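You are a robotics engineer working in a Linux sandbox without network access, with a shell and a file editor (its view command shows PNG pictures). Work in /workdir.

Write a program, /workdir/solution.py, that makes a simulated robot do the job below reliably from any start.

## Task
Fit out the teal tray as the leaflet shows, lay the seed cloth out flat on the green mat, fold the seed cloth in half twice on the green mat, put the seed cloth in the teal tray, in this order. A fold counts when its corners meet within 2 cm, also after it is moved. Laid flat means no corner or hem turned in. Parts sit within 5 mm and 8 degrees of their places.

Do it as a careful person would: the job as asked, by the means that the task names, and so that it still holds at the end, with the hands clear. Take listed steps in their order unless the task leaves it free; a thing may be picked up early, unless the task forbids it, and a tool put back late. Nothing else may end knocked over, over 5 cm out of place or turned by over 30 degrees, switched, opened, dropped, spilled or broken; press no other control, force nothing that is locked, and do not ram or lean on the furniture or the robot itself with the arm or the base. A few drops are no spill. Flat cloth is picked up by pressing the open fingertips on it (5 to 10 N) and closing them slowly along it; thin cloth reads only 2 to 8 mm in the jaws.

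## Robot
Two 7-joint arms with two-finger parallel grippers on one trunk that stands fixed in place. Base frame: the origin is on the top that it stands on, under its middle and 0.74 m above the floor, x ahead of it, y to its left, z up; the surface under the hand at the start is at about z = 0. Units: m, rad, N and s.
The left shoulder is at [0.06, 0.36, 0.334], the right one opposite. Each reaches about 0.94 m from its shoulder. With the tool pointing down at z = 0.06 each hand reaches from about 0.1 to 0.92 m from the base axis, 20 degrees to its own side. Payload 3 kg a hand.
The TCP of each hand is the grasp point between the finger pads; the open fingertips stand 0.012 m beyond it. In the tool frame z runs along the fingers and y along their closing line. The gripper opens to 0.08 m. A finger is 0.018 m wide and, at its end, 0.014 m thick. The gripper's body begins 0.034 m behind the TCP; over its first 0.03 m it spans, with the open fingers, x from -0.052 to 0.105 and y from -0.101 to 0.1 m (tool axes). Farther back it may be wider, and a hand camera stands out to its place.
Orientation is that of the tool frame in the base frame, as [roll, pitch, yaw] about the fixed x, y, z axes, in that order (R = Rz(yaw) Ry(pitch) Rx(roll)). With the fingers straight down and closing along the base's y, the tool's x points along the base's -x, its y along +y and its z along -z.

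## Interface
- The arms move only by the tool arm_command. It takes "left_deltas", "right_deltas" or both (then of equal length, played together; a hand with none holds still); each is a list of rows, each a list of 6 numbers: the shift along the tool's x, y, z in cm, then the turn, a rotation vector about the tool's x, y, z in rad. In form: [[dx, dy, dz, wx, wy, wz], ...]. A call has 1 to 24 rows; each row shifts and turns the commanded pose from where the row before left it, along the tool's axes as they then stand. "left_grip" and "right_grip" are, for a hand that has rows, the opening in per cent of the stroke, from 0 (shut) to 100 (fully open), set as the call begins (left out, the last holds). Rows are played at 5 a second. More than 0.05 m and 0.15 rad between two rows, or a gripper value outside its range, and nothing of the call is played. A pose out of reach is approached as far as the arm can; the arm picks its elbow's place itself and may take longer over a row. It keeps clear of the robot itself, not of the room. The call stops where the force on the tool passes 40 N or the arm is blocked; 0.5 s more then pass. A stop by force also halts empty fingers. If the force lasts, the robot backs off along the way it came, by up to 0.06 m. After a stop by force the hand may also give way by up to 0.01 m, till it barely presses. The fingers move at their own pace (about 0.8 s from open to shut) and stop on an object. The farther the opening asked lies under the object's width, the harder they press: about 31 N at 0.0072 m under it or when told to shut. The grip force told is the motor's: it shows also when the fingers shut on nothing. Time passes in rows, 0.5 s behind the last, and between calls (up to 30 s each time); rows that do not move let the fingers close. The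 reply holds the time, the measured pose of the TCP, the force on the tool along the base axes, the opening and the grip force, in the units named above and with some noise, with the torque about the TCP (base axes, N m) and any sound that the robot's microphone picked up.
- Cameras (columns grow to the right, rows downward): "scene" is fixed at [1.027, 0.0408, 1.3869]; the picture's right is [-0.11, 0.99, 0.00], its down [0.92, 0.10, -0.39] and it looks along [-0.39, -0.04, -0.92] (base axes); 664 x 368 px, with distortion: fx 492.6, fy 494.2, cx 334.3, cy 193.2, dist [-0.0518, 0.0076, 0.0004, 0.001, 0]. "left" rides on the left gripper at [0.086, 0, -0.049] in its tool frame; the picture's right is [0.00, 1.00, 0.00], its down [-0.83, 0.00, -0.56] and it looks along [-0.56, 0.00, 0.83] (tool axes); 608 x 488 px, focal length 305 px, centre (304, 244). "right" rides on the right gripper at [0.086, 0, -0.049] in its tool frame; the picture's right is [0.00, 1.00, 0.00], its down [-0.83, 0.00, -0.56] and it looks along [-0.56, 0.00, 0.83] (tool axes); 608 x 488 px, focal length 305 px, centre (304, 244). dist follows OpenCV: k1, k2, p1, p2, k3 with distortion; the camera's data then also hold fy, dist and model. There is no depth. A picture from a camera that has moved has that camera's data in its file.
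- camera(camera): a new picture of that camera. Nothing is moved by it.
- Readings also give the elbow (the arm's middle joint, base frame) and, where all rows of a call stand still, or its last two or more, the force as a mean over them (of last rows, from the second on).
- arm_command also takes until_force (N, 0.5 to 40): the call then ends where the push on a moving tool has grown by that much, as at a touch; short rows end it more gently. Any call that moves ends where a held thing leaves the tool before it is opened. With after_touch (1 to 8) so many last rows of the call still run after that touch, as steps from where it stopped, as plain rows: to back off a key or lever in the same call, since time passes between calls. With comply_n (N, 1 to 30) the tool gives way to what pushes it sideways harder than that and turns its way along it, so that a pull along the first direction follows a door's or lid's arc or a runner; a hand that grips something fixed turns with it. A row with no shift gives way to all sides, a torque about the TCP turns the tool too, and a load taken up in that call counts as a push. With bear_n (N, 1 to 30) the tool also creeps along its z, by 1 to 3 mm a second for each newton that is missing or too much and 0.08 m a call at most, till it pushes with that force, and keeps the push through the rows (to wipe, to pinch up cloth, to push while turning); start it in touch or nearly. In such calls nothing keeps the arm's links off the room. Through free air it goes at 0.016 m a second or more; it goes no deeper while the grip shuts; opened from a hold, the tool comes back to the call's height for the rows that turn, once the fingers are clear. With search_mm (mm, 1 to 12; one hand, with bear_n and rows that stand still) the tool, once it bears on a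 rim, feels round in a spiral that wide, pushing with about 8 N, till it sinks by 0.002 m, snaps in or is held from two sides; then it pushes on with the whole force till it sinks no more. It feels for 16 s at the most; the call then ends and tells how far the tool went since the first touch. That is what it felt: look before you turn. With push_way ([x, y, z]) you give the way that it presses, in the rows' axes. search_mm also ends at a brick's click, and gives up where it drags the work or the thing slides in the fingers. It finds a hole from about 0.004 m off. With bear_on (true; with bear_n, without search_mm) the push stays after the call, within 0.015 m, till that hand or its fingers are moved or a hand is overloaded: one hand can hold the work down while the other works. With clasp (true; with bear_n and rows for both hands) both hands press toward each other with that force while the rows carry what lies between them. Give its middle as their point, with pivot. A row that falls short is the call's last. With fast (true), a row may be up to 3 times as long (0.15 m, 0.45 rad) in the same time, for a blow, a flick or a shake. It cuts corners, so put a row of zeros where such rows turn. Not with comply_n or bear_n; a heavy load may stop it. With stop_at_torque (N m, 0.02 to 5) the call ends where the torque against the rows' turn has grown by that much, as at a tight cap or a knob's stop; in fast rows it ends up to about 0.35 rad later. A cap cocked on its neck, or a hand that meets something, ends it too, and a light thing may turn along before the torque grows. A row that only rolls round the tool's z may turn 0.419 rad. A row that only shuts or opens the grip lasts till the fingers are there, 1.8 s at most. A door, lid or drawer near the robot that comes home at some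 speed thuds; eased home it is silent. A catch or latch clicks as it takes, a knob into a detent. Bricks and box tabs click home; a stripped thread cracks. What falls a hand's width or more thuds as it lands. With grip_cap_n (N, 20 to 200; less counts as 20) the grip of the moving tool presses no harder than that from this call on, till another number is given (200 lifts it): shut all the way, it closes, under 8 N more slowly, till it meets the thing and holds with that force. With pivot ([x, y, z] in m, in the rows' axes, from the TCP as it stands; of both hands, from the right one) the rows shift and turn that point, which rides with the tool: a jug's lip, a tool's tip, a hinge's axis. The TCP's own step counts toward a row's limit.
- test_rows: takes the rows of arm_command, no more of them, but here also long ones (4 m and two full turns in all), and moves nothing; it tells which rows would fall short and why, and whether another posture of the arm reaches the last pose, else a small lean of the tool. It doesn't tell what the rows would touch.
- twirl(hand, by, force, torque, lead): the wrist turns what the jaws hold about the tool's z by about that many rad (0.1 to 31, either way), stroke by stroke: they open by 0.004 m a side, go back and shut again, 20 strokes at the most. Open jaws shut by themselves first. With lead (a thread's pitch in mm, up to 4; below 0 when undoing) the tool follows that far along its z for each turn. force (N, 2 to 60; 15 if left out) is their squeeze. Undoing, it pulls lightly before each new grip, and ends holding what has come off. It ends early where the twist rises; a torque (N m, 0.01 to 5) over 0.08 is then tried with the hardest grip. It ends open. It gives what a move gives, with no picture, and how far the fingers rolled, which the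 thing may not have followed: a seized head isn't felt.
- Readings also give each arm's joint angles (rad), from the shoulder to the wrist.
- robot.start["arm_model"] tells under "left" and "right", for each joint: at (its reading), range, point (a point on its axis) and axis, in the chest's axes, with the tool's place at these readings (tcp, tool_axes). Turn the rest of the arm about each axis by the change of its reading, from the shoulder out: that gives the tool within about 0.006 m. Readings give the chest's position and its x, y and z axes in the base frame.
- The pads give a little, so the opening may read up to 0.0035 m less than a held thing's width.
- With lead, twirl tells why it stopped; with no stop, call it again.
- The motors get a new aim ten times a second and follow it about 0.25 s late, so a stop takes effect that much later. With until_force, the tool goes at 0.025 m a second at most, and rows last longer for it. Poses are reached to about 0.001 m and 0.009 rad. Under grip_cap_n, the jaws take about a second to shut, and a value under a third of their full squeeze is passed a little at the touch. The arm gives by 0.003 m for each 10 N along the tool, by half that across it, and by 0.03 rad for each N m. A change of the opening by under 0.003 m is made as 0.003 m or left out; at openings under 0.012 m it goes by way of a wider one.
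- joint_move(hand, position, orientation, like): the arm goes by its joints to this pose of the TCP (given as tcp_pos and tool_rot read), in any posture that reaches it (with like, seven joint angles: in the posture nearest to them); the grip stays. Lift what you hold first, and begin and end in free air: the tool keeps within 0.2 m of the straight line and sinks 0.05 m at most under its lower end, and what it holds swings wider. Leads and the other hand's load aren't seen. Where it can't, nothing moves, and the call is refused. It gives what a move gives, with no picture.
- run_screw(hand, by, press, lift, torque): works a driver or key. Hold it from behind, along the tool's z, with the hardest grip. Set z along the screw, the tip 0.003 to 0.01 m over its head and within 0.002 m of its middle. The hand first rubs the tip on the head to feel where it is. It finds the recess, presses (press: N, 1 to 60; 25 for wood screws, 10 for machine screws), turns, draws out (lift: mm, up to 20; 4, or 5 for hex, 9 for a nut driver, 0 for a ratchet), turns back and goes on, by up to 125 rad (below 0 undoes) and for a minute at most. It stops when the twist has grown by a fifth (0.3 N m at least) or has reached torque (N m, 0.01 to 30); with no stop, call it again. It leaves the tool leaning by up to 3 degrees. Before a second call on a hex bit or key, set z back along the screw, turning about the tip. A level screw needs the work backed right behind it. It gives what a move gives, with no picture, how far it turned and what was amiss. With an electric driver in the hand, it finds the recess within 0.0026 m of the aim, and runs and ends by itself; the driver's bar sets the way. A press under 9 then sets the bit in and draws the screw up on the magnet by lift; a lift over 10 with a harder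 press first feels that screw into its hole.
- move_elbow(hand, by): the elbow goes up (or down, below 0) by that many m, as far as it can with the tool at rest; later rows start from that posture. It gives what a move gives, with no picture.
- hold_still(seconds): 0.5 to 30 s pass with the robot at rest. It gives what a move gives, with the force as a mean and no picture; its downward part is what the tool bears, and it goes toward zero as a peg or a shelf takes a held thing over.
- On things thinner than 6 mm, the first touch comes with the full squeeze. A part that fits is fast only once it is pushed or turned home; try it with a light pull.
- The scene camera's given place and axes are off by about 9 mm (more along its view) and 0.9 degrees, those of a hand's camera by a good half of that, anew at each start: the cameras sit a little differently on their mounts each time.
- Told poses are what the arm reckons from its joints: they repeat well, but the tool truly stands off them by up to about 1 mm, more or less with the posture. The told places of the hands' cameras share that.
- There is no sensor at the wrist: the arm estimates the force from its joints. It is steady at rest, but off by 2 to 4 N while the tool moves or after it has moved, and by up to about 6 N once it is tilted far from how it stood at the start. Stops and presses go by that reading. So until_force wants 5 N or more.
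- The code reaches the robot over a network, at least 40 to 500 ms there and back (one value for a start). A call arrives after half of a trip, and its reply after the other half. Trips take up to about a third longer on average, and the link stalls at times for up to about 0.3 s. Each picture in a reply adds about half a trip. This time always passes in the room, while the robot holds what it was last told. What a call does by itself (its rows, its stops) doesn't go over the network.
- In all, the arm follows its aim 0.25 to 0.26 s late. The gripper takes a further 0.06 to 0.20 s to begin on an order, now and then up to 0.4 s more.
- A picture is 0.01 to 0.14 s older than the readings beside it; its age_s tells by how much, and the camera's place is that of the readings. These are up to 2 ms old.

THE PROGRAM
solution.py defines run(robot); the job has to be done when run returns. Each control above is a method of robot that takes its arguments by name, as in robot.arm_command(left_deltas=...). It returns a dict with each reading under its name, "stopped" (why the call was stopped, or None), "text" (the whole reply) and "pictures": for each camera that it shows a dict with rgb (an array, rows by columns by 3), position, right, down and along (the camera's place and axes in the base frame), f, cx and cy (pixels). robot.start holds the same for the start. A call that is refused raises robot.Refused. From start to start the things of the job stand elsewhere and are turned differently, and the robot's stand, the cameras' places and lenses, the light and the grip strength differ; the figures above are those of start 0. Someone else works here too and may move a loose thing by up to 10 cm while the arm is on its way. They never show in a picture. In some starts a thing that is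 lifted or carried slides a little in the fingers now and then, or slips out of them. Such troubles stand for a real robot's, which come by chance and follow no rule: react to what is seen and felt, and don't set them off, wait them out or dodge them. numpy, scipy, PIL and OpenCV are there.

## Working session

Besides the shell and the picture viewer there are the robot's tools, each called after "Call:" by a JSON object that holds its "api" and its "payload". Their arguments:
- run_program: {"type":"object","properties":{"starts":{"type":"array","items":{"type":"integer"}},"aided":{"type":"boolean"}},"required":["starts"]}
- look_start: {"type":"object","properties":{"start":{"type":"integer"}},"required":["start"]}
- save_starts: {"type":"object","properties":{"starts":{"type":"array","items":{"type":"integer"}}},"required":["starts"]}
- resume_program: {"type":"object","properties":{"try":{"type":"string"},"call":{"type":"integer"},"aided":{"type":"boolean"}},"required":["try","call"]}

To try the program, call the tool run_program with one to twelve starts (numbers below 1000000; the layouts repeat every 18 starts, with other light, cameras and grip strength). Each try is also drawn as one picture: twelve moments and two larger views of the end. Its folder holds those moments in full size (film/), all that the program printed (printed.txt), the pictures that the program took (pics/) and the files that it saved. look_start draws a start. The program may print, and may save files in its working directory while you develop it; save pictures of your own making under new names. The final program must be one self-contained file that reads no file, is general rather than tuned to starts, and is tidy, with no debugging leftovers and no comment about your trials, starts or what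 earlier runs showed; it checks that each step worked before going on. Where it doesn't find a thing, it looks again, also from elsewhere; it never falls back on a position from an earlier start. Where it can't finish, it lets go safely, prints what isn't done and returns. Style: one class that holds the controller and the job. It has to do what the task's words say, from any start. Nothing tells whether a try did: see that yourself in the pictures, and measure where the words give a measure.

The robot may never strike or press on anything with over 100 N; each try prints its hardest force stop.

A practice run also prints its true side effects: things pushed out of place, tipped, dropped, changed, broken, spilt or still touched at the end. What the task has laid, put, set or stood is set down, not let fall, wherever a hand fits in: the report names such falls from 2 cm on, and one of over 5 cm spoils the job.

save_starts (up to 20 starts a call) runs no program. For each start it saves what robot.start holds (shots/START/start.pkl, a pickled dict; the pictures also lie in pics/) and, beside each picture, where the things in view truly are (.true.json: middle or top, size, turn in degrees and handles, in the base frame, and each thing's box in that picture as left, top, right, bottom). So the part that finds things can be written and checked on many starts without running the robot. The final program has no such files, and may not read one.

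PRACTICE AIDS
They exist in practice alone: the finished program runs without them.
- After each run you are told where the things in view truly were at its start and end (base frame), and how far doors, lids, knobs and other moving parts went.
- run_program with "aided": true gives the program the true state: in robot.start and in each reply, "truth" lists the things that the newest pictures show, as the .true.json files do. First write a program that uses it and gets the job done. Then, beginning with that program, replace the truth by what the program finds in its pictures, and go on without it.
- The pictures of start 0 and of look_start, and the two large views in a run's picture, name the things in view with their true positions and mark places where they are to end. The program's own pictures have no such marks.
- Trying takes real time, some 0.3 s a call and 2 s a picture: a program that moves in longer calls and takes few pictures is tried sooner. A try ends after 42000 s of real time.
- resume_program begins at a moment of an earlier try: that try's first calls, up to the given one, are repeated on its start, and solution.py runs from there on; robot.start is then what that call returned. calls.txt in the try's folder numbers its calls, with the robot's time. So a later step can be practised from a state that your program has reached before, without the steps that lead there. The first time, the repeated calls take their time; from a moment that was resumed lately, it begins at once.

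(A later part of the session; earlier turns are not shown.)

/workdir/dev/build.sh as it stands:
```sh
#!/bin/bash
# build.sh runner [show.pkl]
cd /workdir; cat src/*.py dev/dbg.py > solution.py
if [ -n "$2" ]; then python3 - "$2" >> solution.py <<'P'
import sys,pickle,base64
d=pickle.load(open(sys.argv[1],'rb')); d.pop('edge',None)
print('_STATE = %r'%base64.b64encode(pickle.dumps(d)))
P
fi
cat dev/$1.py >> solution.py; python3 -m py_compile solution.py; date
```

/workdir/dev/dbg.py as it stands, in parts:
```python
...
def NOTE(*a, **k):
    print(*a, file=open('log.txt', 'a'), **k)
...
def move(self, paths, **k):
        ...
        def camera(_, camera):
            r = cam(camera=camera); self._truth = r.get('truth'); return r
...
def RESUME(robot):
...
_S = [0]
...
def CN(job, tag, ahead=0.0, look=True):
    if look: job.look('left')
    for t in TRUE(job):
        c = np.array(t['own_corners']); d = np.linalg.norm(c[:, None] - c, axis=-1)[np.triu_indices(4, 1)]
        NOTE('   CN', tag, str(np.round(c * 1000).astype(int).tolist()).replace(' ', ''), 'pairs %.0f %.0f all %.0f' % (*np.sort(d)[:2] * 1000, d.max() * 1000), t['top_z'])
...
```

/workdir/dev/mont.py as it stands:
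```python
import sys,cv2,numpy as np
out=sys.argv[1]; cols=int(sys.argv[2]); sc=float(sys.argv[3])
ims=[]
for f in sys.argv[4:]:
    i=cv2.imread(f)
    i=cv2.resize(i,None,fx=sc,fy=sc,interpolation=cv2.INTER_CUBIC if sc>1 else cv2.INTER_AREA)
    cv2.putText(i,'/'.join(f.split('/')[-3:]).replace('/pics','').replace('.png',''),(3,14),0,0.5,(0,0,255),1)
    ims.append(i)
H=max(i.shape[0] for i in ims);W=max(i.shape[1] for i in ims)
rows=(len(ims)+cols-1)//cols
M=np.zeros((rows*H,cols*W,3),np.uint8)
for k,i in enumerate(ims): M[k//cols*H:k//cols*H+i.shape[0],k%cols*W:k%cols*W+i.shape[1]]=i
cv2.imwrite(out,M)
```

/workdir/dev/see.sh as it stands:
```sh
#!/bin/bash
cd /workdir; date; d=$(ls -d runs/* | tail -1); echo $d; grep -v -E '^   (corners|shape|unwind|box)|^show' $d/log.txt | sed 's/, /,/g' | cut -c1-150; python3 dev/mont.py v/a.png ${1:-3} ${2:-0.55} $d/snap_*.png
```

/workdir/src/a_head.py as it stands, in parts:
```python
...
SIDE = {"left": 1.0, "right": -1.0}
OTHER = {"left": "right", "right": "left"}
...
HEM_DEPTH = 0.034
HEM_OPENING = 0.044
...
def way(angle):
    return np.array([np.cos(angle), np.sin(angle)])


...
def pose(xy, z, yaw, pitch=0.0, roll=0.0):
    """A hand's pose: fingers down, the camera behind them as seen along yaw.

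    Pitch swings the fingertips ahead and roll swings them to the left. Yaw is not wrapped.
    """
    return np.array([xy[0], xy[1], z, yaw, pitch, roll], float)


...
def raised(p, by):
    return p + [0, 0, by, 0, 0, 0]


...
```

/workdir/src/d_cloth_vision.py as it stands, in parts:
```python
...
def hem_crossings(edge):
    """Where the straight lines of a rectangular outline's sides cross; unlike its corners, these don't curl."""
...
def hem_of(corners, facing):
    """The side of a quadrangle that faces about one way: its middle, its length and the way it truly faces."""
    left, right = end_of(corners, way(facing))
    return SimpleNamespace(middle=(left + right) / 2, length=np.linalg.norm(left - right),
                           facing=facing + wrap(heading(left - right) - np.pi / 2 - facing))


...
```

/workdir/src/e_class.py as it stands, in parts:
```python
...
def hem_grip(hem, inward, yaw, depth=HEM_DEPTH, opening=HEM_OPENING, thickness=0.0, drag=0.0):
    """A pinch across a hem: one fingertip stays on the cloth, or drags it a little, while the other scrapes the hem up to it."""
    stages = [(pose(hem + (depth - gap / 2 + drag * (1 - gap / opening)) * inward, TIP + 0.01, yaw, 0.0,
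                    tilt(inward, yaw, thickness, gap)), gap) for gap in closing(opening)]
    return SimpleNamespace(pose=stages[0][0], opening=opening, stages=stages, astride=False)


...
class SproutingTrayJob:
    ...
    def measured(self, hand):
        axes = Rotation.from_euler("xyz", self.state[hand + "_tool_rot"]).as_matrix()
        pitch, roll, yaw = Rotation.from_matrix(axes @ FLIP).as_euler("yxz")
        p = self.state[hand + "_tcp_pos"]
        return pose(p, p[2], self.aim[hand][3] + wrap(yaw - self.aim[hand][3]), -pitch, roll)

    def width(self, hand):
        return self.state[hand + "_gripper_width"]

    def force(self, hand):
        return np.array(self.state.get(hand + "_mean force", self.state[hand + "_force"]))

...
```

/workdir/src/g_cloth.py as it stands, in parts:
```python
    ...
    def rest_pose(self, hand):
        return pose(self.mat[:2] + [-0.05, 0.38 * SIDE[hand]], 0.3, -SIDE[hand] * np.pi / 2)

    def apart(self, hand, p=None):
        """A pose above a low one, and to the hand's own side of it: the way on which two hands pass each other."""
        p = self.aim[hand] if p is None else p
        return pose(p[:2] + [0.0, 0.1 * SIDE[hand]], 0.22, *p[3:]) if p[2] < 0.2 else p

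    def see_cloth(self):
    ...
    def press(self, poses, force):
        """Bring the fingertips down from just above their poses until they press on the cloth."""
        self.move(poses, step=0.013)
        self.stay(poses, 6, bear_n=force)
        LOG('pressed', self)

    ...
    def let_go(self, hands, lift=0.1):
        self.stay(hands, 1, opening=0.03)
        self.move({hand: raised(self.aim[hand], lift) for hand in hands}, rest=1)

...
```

View /workdir/v/a.png

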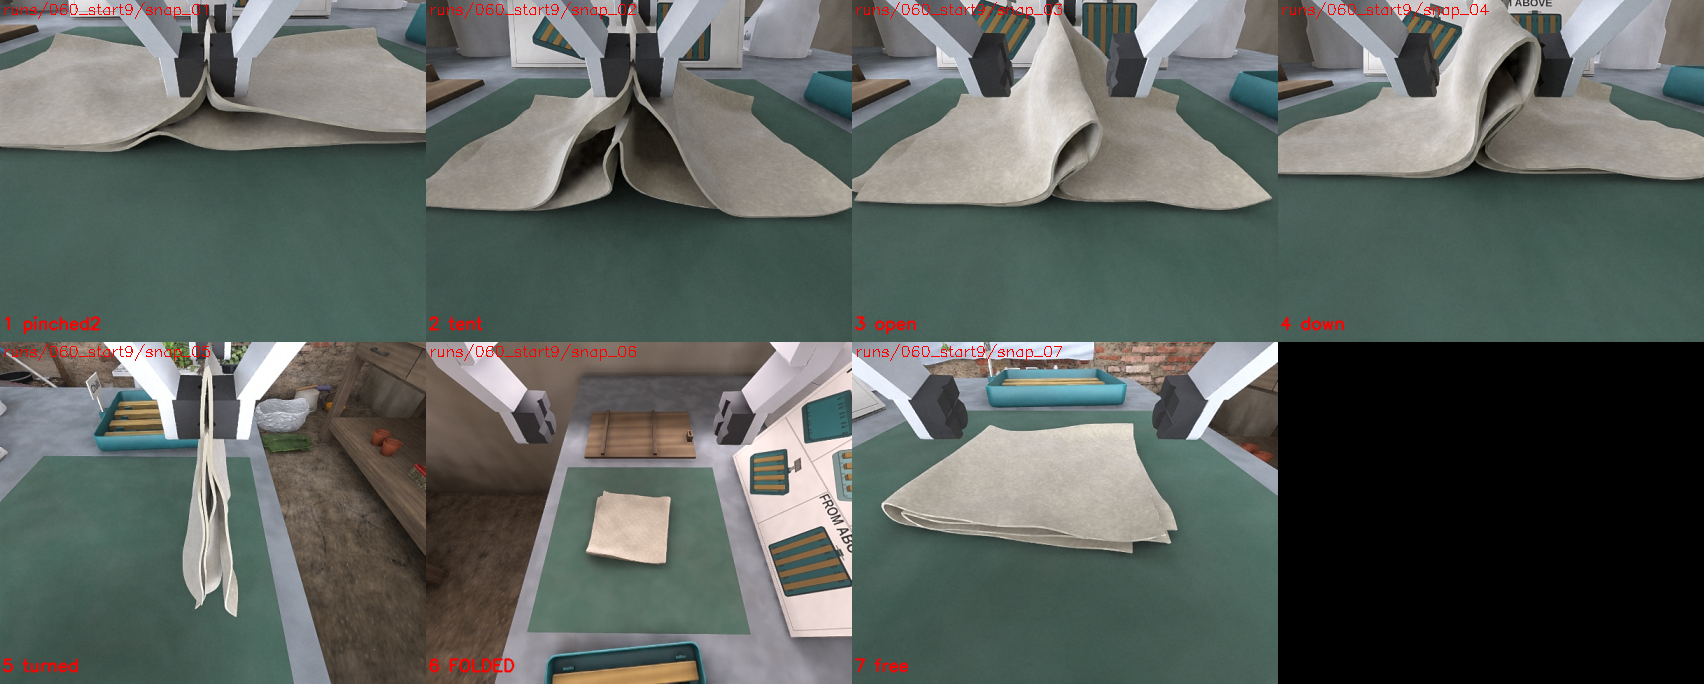

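```bash
cd /workdir && ls runs/055_*/corner_*.png; python3 dev/mont.py v/a.png 2 0.9 runs/055_*/corner_01.png; for s in 0 4 5 7 8 10 12 17; do echo "== $s"; awk '/CN FOLDED/{n++} n==1' runs/055_start$s/log.txt | grep -E "CN |far|lifted" | cut -c1-115; done
```

```text
runs/055_start0/corner_01.png
runs/055_start10/corner_01.png
runs/055_start12/corner_01.png
runs/055_start17/corner_01.png
runs/055_start4/corner_01.png
runs/055_start5/corner_01.png
runs/055_start7/corner_01.png
== 0
   CN FOLDED [[612,-157,6],[615,-151,5],[614,163,1],[613,155,3]] pairs 7 8 all 320 0.009
 545.5 lifted    l [542 124  25] F[ 1  0 -1] w6.3 g13 | r [ 460 -375  300] F[ 1 -1 -1] w79.5 g0 |  rt778
   CN pinched [[612,-154,6],[615,-149,6],[598,156,4],[595,140,47]] pairs 6 46 all 310 0.047
   far [ 538. -153.] -1.613 0.157 near [534. 158.] 1.584
   CN over [[612,-154,6],[615,-149,6],[577,-34,73],[581,-39,88]] pairs 6 16 all 145 0.097
   CN laid [[612,-154,7],[615,-148,7],[604,-84,8],[600,-100,42]] pairs 7 38 all 70 0.042
   CN open [[612,-155,4],[615,-149,4],[618,-147,10],[617,-151,7]] pairs 4 5 all 12 0.015
   CN swept [[613,-152,4],[616,-146,3],[619,-144,10],[619,-148,7]] pairs 5 5 all 12 0.014
   CN swept [[614,-150,4],[617,-145,3],[620,-142,10],[619,-146,7]] pairs 5 5 all 12 0.013
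   CN swept [[613,-146,3],[616,-141,3],[619,-138,10],[619,-142,6]] pairs 4 6 all 12 0.014
== 4
   CN FOLDED [[613,-103,5],[612,205,7],[611,219,1],[615,-99,1]] pairs 6 15 all 322 0.011
 635.9 lifted    l [542 179  26] F[-1  1  0] w2.9 g8 | r [ 461 -325  299] F[2 0 0] w79.9 g0 |  rt876
   CN MISSED [[614,-99,5],[611,207,5],[606,214,7],[616,-95,1]] pairs 6 9 all 313 0.011
 674.6 lifted    l [541 184  28] F[-1  0 -1] w9.1 g36 | r [ 461 -325  299] F[0 0 1] w79.9 g0 |  rt941
   CN pinched [[614,-99,5],[599,208,16],[591,213,13],[616,-95,1]] pairs 6 10 all 313 0.043
   far [ 537. -100.] -1.583 0.158 near [531. 212.] 1.563
   CN over [[614,-99,5],[599,-4,88],[593,-5,88],[616,-95,1]] pairs 6 6 all 127 0.113
   CN laid [[614,-99,6],[609,-55,31],[605,-48,23],[616,-95,1]] pairs 7 11 all 55 0.052
   CN open [[614,-100,4],[614,-97,6],[611,-92,11],[616,-95,1]] pairs 4 6 all 12 0.018
   CN swept [[615,-94,4],[616,-91,5],[613,-85,10],[618,-88,1]] pairs 3 5 all 11 0.015
   CN swept [[614,-93,4],[614,-90,5],[612,-85,10],[616,-88,1]] pairs 3 5 all 10 0.015
   CN swept [[614,-92,4],[615,-90,5],[613,-84,10],[616,-87,1]] pairs 2 5 all 10 0.015
== 5
   CN FOLDED [[614,-254,1],[616,-244,5],[615,68,2],[614,63,1]] pairs 5 11 all 322 0.011
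 634.0 lifted    l [543  30  24] F[-1  0 -1] w4.0 g8 | r [ 458 -473  301] F[0 0 1] w80.0 g0 |  rt931
   CN pinched [[616,-251,1],[617,-241,5],[596,49,23],[584,57,24]] pairs 11 14 all 311 0.038
   far [ 536. -250.] -1.591 0.152 near [534.  64.] 1.609
   CN over [[616,-251,1],[617,-241,5],[616,-173,83],[603,-161,87]] pairs 11 18 all 125 0.096
   CN laid [[612,-251,1],[614,-242,4],[612,-219,19],[598,-204,25]] pairs 10 21 all 55 0.044
   CN open [[614,-251,1],[616,-242,5],[606,-259,18],[599,-236,32]] pairs 10 20 all 38 0.032
   CN swept [[615,-247,1],[616,-238,3],[611,-260,7],[612,-244,15]] pairs 9 14 all 23 0.022
   CN swept [[614,-245,1],[615,-236,3],[610,-258,7],[611,-242,14]] pairs 9 13 all 23 0.022
   CN swept [[615,-240,1],[616,-231,3],[611,-253,6],[613,-238,14]] pairs 9 13 all 23 0.022
== 7
   CN FOLDED [[613,68,1],[613,62,3],[615,-251,7],[615,-250,1]] pairs 6 6 all 319 0.009
 734.8 lifted    l [544  29  26] F[-2  0  0] w6.6 g17 | r [ 460 -476  300] F[0 0 0] w79.6 g0 |  rt1055
   CN pinched [[595,62,3],[598,58,9],[615,-250,7],[615,-249,1]] pairs 6 8 all 313 0.029
   far [ 541. -254.] -1.572 0.161 near [535.  63.] 1.594
   CN over [[589,-139,72],[593,-141,77],[615,-250,7],[615,-249,1]] pairs 6 7 all 134 0.097
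   CN laid [[608,-186,9],[608,-190,15],[613,-248,12],[614,-249,1]] pairs 7 11 all 64 0.048
   CN open [[621,-251,15],[620,-253,12],[615,-250,3],[615,-249,1]] pairs 2 4 all 15 0.02
   CN swept [[622,-251,15],[621,-252,12],[616,-249,3],[616,-248,1]] pairs 2 3 all 16 0.017
   CN swept [[619,-254,15],[618,-255,12],[613,-252,3],[613,-251,1]] pairs 2 3 all 16 0.017
   CN swept [[620,-250,13],[618,-251,12],[613,-248,3],[613,-247,1]] pairs 2 2 all 14 0.016
== 8
   CN FOLDED [[615,-148,18],[613,-151,8],[616,166,1],[617,159,6]] pairs 9 11 all 317 0.018
 934.1 lifted    l [545 129  26] F[ 0 -1 -1] w7.1 g9 | r [ 460 -374  300] F[-2  0 -2] w80.0 g0 |  rt1254
   CN pinched [[616,-145,18],[613,-148,9],[598,160,9],[601,151,35]] pairs 10 28 all 308 0.035
   far [ 544. -153.] -1.576 0.173 near [536. 163.] 1.58
   CN over [[616,-145,18],[613,-148,9],[601,-46,79],[604,-49,91]] pairs 10 13 all 129 0.107
   CN laid [[615,-144,18],[613,-148,8],[613,-89,15],[613,-92,26]] pairs 11 11 all 59 0.026
   CN open [[616,-149,6],[614,-150,4],[624,-146,14],[626,-147,5]] pairs 3 9 all 15 0.016
   CN swept [[617,-146,5],[616,-147,4],[627,-142,12],[628,-143,4]] pairs 2 8 all 14 0.015
   CN swept [[617,-144,5],[615,-145,4],[626,-140,12],[627,-141,4]] pairs 2 8 all 14 0.015
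   CN swept [[618,-141,5],[617,-142,4],[629,-137,10],[628,-138,4]] pairs 2 6 all 14 0.015
== 10
   CN FOLDED [[615,-108,1],[614,206,9],[614,209,11],[617,-100,3]] pairs 4 8 all 317 0.012
1020.6 lifted    l [545 174  25] F[0 0 1] w3.5 g28 | r [ 460 -324  301] F[ 1 -1  1] w79.6 g0 |  rt1515
   CN pinched [[616,-104,1],[580,197,38],[578,175,59],[618,-96,3]] pairs 8 30 all 305 0.059
   far [542. -97.] -1.523 0.168 near [537. 209.] 1.548
   CN over [[616,-104,1],[566,-7,106],[574,-60,108],[618,-96,3]] pairs 8 54 all 151 0.113
   CN laid [[619,-104,1],[566,-35,40],[574,-97,34],[621,-96,2]] pairs 8 56 all 95 0.04
   CN open [[619,-104,1],[550,-11,7],[615,-121,1],[621,-96,2]] pairs 8 17 all 128 0.039
   CN swept [[617,-108,1],[611,-114,10],[611,-126,1],[620,-102,2]] pairs 7 12 all 26 0.021
   CN swept [[617,-109,1],[612,-115,8],[611,-127,1],[620,-103,2]] pairs 7 10 all 26 0.019
   CN swept [[618,-109,1],[612,-119,5],[610,-128,1],[620,-104,2]] pairs 5 10 all 26 0.019
== 12
   CN FOLDED [[615,61,6],[613,-250,3],[613,-256,1],[613,57,5]] pairs 5 6 all 317 0.011
 678.8 lifted    l [544  25  24] F[1 0 0] w3.6 g24 | r [ 460 -474  301] F[-1  2  1] w80.0 g0 |  rt970
   CN pinched [[592,45,27],[614,-246,3],[614,-253,1],[580,43,23]] pairs 7 13 all 300 0.037
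   far [ 535. -253.] -1.577 0.154 near [536.  59.] 1.568
   CN over [[605,-186,93],[614,-246,3],[614,-253,1],[589,-179,95]] pairs 7 18 all 122 0.098
   CN laid [[595,-238,35],[619,-247,3],[620,-253,1],[579,-206,35]] pairs 6 36 all 71 0.035
   CN open [[598,-251,19],[623,-240,3],[624,-246,1],[592,-237,35]] pairs 6 22 all 48 0.035
   CN swept [[601,-250,15],[626,-235,3],[626,-242,1],[608,-246,17]] pairs 7 8 all 32 0.025
   CN swept [[598,-252,15],[623,-237,3],[623,-243,1],[606,-247,17]] pairs 6 10 all 32 0.024
   CN swept [[598,-256,11],[625,-233,3],[625,-239,1],[612,-248,8]] pairs 6 16 all 36 0.022
== 17
   CN FOLDED [[615,-102,7],[615,210,5],[614,216,4],[614,-102,1]] pairs 6 6 all 318 0.01
 660.8 lifted    l [542 179  25] F[ 4 -2  0] w5.9 g20 | r [ 461 -325  301] F[0 1 2] w80.1 g0 |  rt921
   CN pinched [[615,-101,7],[597,207,15],[591,209,9],[614,-101,1]] pairs 6 9 all 311 0.033
   far [ 538. -102.] -1.597 0.163 near [535. 213.] 1.569
   CN over [[615,-101,6],[592,4,85],[580,5,74],[614,-101,1]] pairs 5 16 all 136 0.103
   CN laid [[607,-111,8],[610,-51,12],[606,-43,8],[607,-110,1]] pairs 7 10 all 68 0.041
   CN open [[607,-112,8],[617,-80,40],[611,-42,8],[607,-112,1]] pairs 7 46 all 70 0.043
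   CN swept [[607,-108,3],[609,-125,13],[611,-123,15],[606,-108,1]] pairs 2 3 all 21 0.021
   CN swept [[605,-106,3],[608,-123,13],[610,-120,15],[605,-105,1]] pairs 2 4 all 22 0.021
   CN swept [[606,-104,3],[610,-122,10],[612,-120,12],[606,-103,1]] pairs 2 3 all 21 0.021
```

View /workdir/v/a.png

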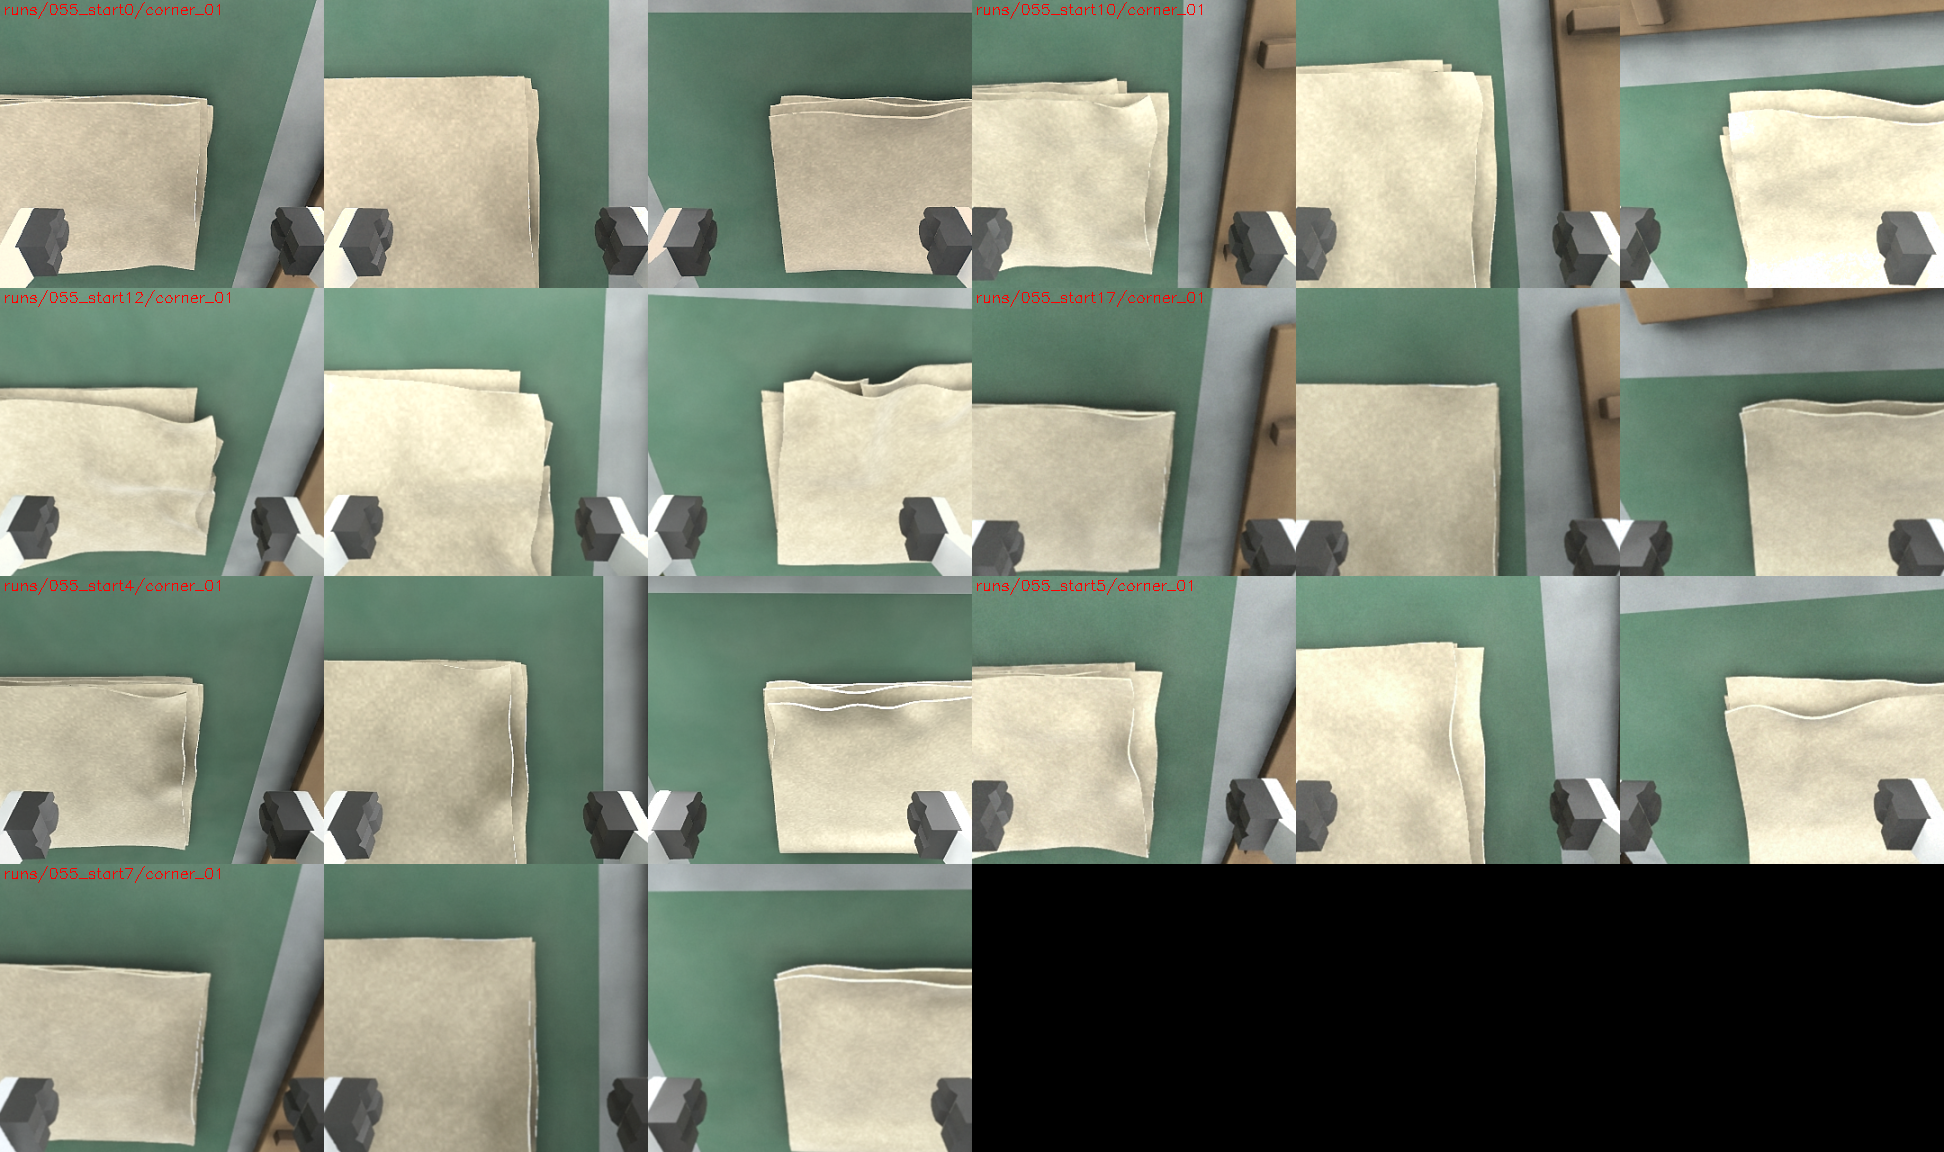

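```bash
cd /workdir && grep -A14 "CN FOLDED" runs/055_start9/log.txt | cut -c1-100 | head -20; grep -E "lifted|MISSED" runs/055_start9/log.txt | tail -8 | cut -c1-100; cat > dev/a2.py <<'E'

def CROP(job, tag, c):
    _S[0] += 1
    r = job.robot.camera(camera=c); job._truth = r.get('truth') or job._truth
    im = np.ascontiguousarray(np.array(r['pictures'][c]['rgb'])[::-1, ::-1, ::-1][20:240, 164:444])
    cv2.putText(im, '%d %s' % (_S[0], tag), (3, 212), 0, 0.6, (0, 0, 255), 2)
    cv2.imwrite('snap_%02d.png' % _S[0], im)
def trial(job, hand, hem, facing, thickness, force, depth=HEM_DEPTH, opening=HEM_OPENING):
    g = hem_grip(hem, -way(facing), facing - SIDE[hand] * np.pi / 2, depth, opening, thickness)
    job.move({hand: [job.apart(hand, g.pose), raised(g.pose, 0.12)], OTHER[hand]: [job.rest_pose(OTHER[hand])] * 2})
    job.move({hand: raised(g.pose, 0.025)}, rest=1, opening=g.opening)
    job.press({hand: g.pose}, force); CROP(job, 't%.1f F%d' % (thickness * 1000, force), hand)
    for p, gap in g.stages[1:]:
        job.move({hand: pose(p, job.aim[hand][2], *p[3:])}, step=0.0112, rest=1, bear_n=force, opening=gap)
        NOTE('     ', np.round(job.measured(hand) * 1000, 1), np.round(p[5] * 1000), job.force(hand), job.state[hand + '_torque'])
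        CROP(job, '%.1f' % (job.width(hand) * 1000), hand)
    job.move({hand: raised(job.aim[hand], 0.03)}, opening=0.0, rest=1); CROP(job, 'up %.1f' % (job.width(hand) * 1000), hand); CN(job, 'up', 0, False)
    job.move({hand: raised(job.aim[hand], -0.02)})
    job.let_go([hand])
def run(robot):
    job = RESUME(robot)
    c = hem_crossings(job.see_cloth())
    for hand, t, f in (('left', 0.0016, 8), ('right', 0.003, 12)):
        h = hem_of(c, SIDE[hand] * np.pi / 2)
        trial(job, hand, h.middle + [0.01, 0], h.facing, t, f)
E
dev/build.sh a2 runs/055_start9/show_09.pkl
```

```text
   CN FOLDED [[613,-156,6],[615,162,1],[616,166,9],[616,-148,5]] pairs 9 9 all 322 0.011
   box [162. 320.] 0.974
   shape [158. 311. 155. 318.] [ 89. 100. 104. 103.] [1. 2. 0. 0.]
   corners [[613, -156, 6], [615, 162, 1], [616, 166, 9], [616, -148, 5]] sides [  9. 318.   9. 314.
show 9 fold area 0.52 open 0.52
 672.6 pressed   l [548 149  13] F[0 0 4] w43.8 g0 | r [ 460 -376  301] F[ 1  0 -1] w80.0 g0 |  rt10
 678.7 pinch     l [548 128  14] F[0 3 8] w3.5 g9 | r [ 460 -376  300] F[ 1  0 -1] w80.0 g0 |  rt103
 679.7 lifted    l [546 127  26] F[-1  0  0] w2.9 g7 | r [ 460 -376  300] F[ 1  0 -1] w80.0 g0 |  rt
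 688.1 pressed   l [549  77  17] F[-1  0  1] w0.0 g32 | r [ 460 -376  300] F[1 1 0] w80.0 g0 |  rt10
 691.1 swept     l [549 115  15] F[-1  1  7] w80.0 g0 |  rt1055
   CN MISSED [[613,-151,7],[609,164,1],[615,168,11],[616,-144,5]] pairs 8 12 all 319 0.014
   shape [152. 312. 155. 316.] [ 87. 102. 100. 101.] [1. 0. 0. 0.]
   corners [[613, -151, 7], [609, 164, 1], [615, 168, 11], [616, -144, 5]] sides [  8. 315.  12. 312
show 10 fold area 0.51 open 0.52
 704.8 pressed   l [549 150  13] F[-2  1  5] w44.1 g0 | r [ 460 -376  300] F[ 2  1 -1] w80.0 g0 |  r
 679.7 lifted    l [546 127  26] F[-1  0  0] w2.9 g7 | r [ 460 -376  300] F[ 1  0 -1] w80.0 g0 |  rt
   CN MISSED [[613,-151,7],[609,164,1],[615,168,11],[616,-144,5]] pairs 8 12 all 319 0.014
 711.9 lifted    l [547 129  26] F[ 0  0 -1] w2.9 g8 | r [ 460 -376  300] F[ 2  0 -1] w80.0 g0 |  rt
   CN MISSED [[613,-151,7],[611,164,1],[617,169,11],[616,-144,5]] pairs 8 13 all 320 0.014
 745.5 lifted    l [549 131  25] F[-1  0  0] w2.9 g10 | r [ 460 -376  300] F[ 0 -1  0] w80.0 g0 |  r
   CN MISSED [[614,-148,6],[613,169,1],[616,175,12],[617,-140,5]] pairs 9 13 all 323 0.015
 779.6 lifted    l [550 137  26] F[-1 -1  2] w2.6 g41 | r [ 460 -375  300] F[ 2  2 -2] w80.0 g0 |  r
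   CN MISSED [[614,-144,7],[614,170,1],[617,176,12],[618,-136,5]] pairs 9 13 all 320 0.015
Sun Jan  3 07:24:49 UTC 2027
```

Call:
{"api": "resume_program", "payload": {"try": "055_start9", "call": 395, "aided": true}}

```text
start 9: the program ran to its end; ended at 705 s after 44 calls; force stops 1, the hardest at 48 N; side effects: none; picture: runs/061_start9/film.png
truly, at the start (base frame, m): teal tray middle [0.514, 0.329, 0.016], turned 95.0 degrees; bamboo lath middle [0.581, -0.47, 0.011], turned -138.0 degrees; bamboo lath middle [0.539, -0.342, 0.022], turned 90.0 degrees; bamboo lath middle [0.539, -0.288, 0.022], turned 90.0 degrees; bamboo lath middle [0.509, -0.213, 0.016], turned 76.0 degrees; white seed label middle [0.37, -0.286, 0.049], turned 90.0 degrees; seed cloth middle [0.452, -0.017, 0.021], its own corners [[0.558, -0.043, 0.018], [0.473, -0.025, 0.001], [0.359, -0.014, 0.001], [0.484, -0.042, 0.034]], 17% lying open; green mat top [0.51, 0.005, 0.0], turned 90.0 degrees; teal tray top [0.521, 0.33, 0.016], turned 95.0 degrees; parts board middle [0.509, -0.315, 0.014], turned 90.0 degrees; leaflet middle [0.163, -0.013, 0.133], turned 91.0 degrees
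truly, at the end (base frame, m): teal tray middle [0.514, 0.329, 0.016], turned 95.0 degrees; bamboo lath middle [0.528, 0.253, 0.01], turned -85.0 degrees; bamboo lath middle [0.524, 0.304, 0.01], turned 95.0 degrees; bamboo lath middle [0.518, 0.356, 0.01], turned 95.0 degrees; bamboo lath middle [0.511, 0.407, 0.01], turned 96.0 degrees; white seed label middle [0.399, 0.318, 0.053], turned 94.0 degrees; seed cloth middle [0.542, 0.007, 0.003], its own corners [[0.609, -0.152, 0.007], [0.604, 0.16, 0.004], [0.607, 0.154, 0.025], [0.616, -0.145, 0.003]], 50% lying open; green mat top [0.51, 0.005, 0.0], turned 90.0 degrees; teal tray top [0.521, 0.33, 0.016], turned 95.0 degrees; parts board middle [0.509, -0.315, 0.014], turned 90.0 degrees; leaflet middle [0.163, -0.013, 0.133], turned 91.0 degrees
```

```bash
cd /workdir && dev/see.sh 7 0.95
```

```text
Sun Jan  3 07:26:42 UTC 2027
runs/061_start9
 675.0 pressed   l [550 150  14] F[0 0 2] w44.1 g0 | r [ 460 -375  301] F[ 1  0 -1] w80.0 g0 |  rt10
      [548.3 146.2  13.8   6.5   4.  -29.6] -32.0 [0.5 1.6 3.9] [-0.03,0.05,0.0]
      [547.7 142.5  13.6   8.4   4.  -41.6] -38.0 [0.7 2.1 9. ] [0.14,0.14,0.18]
      [547.9 138.6  13.8   5.9  -7.  -43.6] -46.0 [-0.9  1.3  8.3] [0.08,-0.06,0.08]
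      [548.3 135.4  14.1   6.4   3.  -50.6] -53.0 [-0.3  2.   7.4] [0.04,-0.05,0.1]
      [547.8 128.3  14.3   8.4   3.  -55.6] -53.0 [0.  2.1 6.5] [0.14,-0.07,0.09]
   CN up [[613,-152,7],[584,156,15],[601,113,59],[616,-145,5]] pairs 8 64 all 309 0.059
 693.4 pressed   l [460 385 300] F[0 0 2] w29.9 g0 | r [ 550 -143   13] F[-4 -1  9] w44.1 g0 |  rt50
      [ 550.4 -143.8   13.6  -29.6   -0.    52.6] 60.0 [ -3.  -11.3  13.7] [-0.69,0.2,-0.01]
      [ 549.9 -134.4   13.9  -15.4    2.    71.6] 71.0 [-2.5 -7.2 10.1] [-0.6,0.19,0.1]
      [ 549.9 -132.2   14.1  -20.7   -1.    88.6] 86.0 [ 2.   1.1 -1.2] [-0.11,0.3,0.15]
      [ 551.4 -128.4   13.8  -24.6   -0.   101.6] 100.0 [-1.6 -4.2 15.8] [-0.23,0.31,0.18]
FORCE {'step': 0.0112,'rest': 1,'bear_n': 12,'opening': 0.0} time: 699.7 | left_tcp_pos: [0.4603,0.3851,0.2995] | left_tool_rot: [-3.135,0.002,1.567] 
      [ 550.5 -121.3   14.2  -17.2    4.   101.6] 100.0 [1.3 0.6 0.6] [0.06,0.16,0.15]
   CN up [[604,-147,31],[604,160,4],[607,154,25],[611,-136,36]] pairs 14 22 all 308 0.046
```

View /workdir/v/a.png

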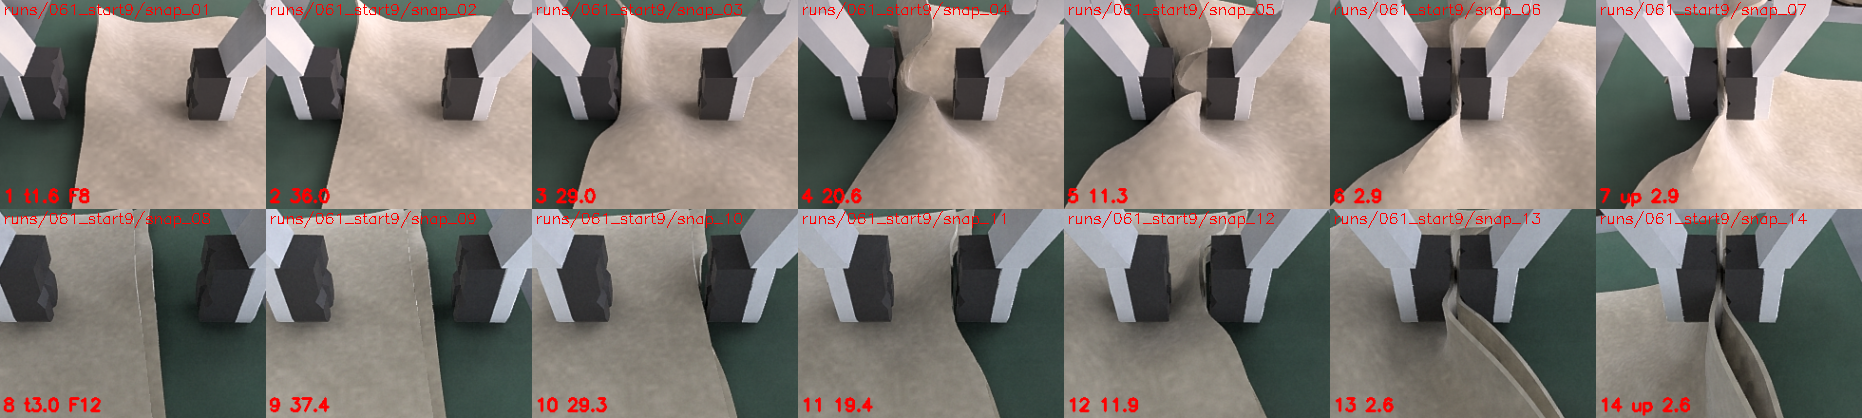

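```bash
cd /workdir && cat > dev/t_shear.py <<'E'
import sys,glob,re,numpy as np,ast
for d in sorted(sum((glob.glob('runs/%s_*'%r) for r in sys.argv[1:]),[])):
    L=open(d+'/log.txt').read().split('\n')
    k=[i for i,l in enumerate(L) if 'CN pinched' in l]
    if not k: continue
    k=k[0]
    flat=[l for l in L[:k] if l.startswith('   corners')][-1]
    get=lambda l: np.array(ast.literal_eval(re.search(r'\[\[.*?\]\]',l).group(0)),float)
    c=get(flat); rear=np.argsort(c[:,0])[:2]; front=np.argsort(c[:,0])[2:]
    rear=rear[np.argsort(c[rear,1])]; front=front[np.argsort(c[front,1])]
    def shift(c):
        u=(c[rear[1]]-c[rear[0]]+c[front[1]]-c[front[0]])[:2]; u/=np.linalg.norm(u)
        return np.round((c[front]-c[rear])[:,:2]@u).astype(int).tolist()
    out=[]
    for l in L[k:]:
        if ' CN ' in l:
            out.append((l.split()[1],shift(get(l))))
            if 'FOLDED' in l: break
    print(d[5:], 'front',front,'flat',shift(c),*out)
E
python3 dev/t_shear.py 053 054 055
```

```text
053_start1 front [2 3] flat [-11, -2] ('pinched', [-11, -2]) ('up', [-10, -1]) ('laid', [-6, -6]) ('FOLDED', [-6, -6])
053_start10 front [3 2] flat [8, 2] ('pinched', [10, 2]) ('up', [10, 5]) ('laid', [11, 2]) ('FOLDED', [10, 2])
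053_start11 front [2 3] flat [-9, -8] ('pinched', [-11, -8]) ('up', [-14, -9]) ('laid', [-9, -10]) ('FOLDED', [-9, -10])
053_start14 front [1 2] flat [-13, -5] ('pinched', [-9, -3]) ('up', [-3, 0]) ('laid', [-1, -2]) ('FOLDED', [-2, -2])
053_start15 front [0 3] flat [1, 1] ('pinched', [0, 3]) ('up', [-7, -5]) ('laid', [-2, -5]) ('FOLDED', [-2, -5])
053_start16 front [2 1] flat [-4, -8] ('pinched', [-5, -5]) ('up', [-7, -12]) ('laid', [-4, -9]) ('FOLDED', [-4, -9])
053_start17 front [1 0] flat [17, 7] ('pinched', [19, 8]) ('up', [17, 6]) ('laid', [15, 2]) ('FOLDED', [15, 2])
053_start2 front [3 2] flat [6, 8] ('pinched', [9, 8]) ('up', [7, 7]) ('laid', [7, 3]) ('FOLDED', [7, 3])
053_start4 front [1 2] flat [-7, 6] ('pinched', [-2, 7]) ('up', [6, 15]) ('laid', [11, 10]) ('FOLDED', [10, 9])
053_start6 front [3 2] flat [10, 8] ('pinched', [11, 8]) ('up', [1, 3]) ('laid', [4, -1]) ('FOLDED', [5, -1])
053_start7 front [3 0] flat [21, 26] ('pinched', [21, 26]) ('up', [12, 19]) ('laid', [16, 14]) ('FOLDED', [16, 13])
053_start8 front [0 3] flat [-17, -10] ('pinched', [-16, -13]) ('up', [-16, -17]) ('laid', [-14, -14]) ('FOLDED', [-14, -14])
054_start0 front [1 0] flat [14, 9] ('pinched', [14, 10]) ('up', [9, 7]) ('laid', [9, 3]) ('FOLDED', [9, 3])
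054_start10 front [2 1] flat [-16, -6] ('pinched', [-16, -11]) ('up', [-22, -7]) ('laid', [-17, -12]) ('FOLDED', [-16, -13])
054_start11 front [3 2] flat [6, 6] ('pinched', [10, 13]) ('up', [-7, -1]) ('laid', [-5, -7]) ('FOLDED', [-5, -7])
054_start13 front [2 3] flat [-22, -7] ('pinched', [-14, -9]) ('up', [-11, -9]) ('laid', [-8, -10]) ('FOLDED', [-8, -10])
054_start14 front [0 1] flat [-7, -8] ('pinched', [-8, -8]) ('up', [-4, -5]) ('laid', [-2, -5]) ('FOLDED', [-2, -5])
054_start17 front [1 2] flat [12, 18] ('pinched', [11, 17]) ('up', [24, 26]) ('laid', [25, 23]) ('FOLDED', [25, 23])
054_start2 front [3 2] flat [2, 7] ('pinched', [4, 6]) ('up', [-1, 4]) ('laid', [3, 1]) ('FOLDED', [3, 1])
054_start3 front [3 0] flat [9, 8] ('pinched', [14, 16]) ('up', [1, 4]) ('laid', [0, 4]) ('FOLDED', [0, 3])
054_start5 front [2 1] flat [-3, 30] ('pinched', [-3, 27]) ('up', [-1, 15]) ('laid', [0, -1]) ('FOLDED', [0, -1])
055_start0 front [0 3] flat [-6, -1] ('pinched', [-7, -4]) ('up', [-8, -7]) ('laid', [-5, -8]) ('FOLDED', [-6, -8])
055_start10 front [3 2] flat [1, 5] ('pinched', [4, 4]) ('up', [10, 9]) ('laid', [8, 3]) ('FOLDED', [8, 3])
055_start12 front [1 0] flat [5, 5] ('pinched', [6, 7]) ('up', [4, 6]) ('laid', [6, 4]) ('FOLDED', [6, 4])
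055_start17 front [0 1] flat [-9, -8] ('pinched', [-9, -10]) ('up', [-2, -3]) ('laid', [0, -6]) ('FOLDED', [0, -6])
055_start4 front [0 1] flat [-5, -15] ('pinched', [-9, -13]) ('up', [-5, -13]) ('laid', [-4, -14]) ('FOLDED', [-4, -14])
055_start5 front [1 2] flat [-2, 11] ('pinched', [4, 7]) ('up', [4, 9]) ('laid', [9, 5]) ('FOLDED', [10, 5])
055_start7 front [2 1] flat [-5, -3] ('pinched', [-5, -7]) ('up', [-4, -7]) ('laid', [-1, -6]) ('FOLDED', [-1, -6])
055_start8 front [0 3] flat [-9, -7] ('pinched', [-8, -8]) ('up', [-2, -8]) ('laid', [2, -7]) ('FOLDED', [3, -7])
055_start9 front [3 2] flat [10, 14] ('pinched', [12, 14]) ('up', [5, 8]) ('laid', [8, 5]) ('FOLDED', [8, 4])
```

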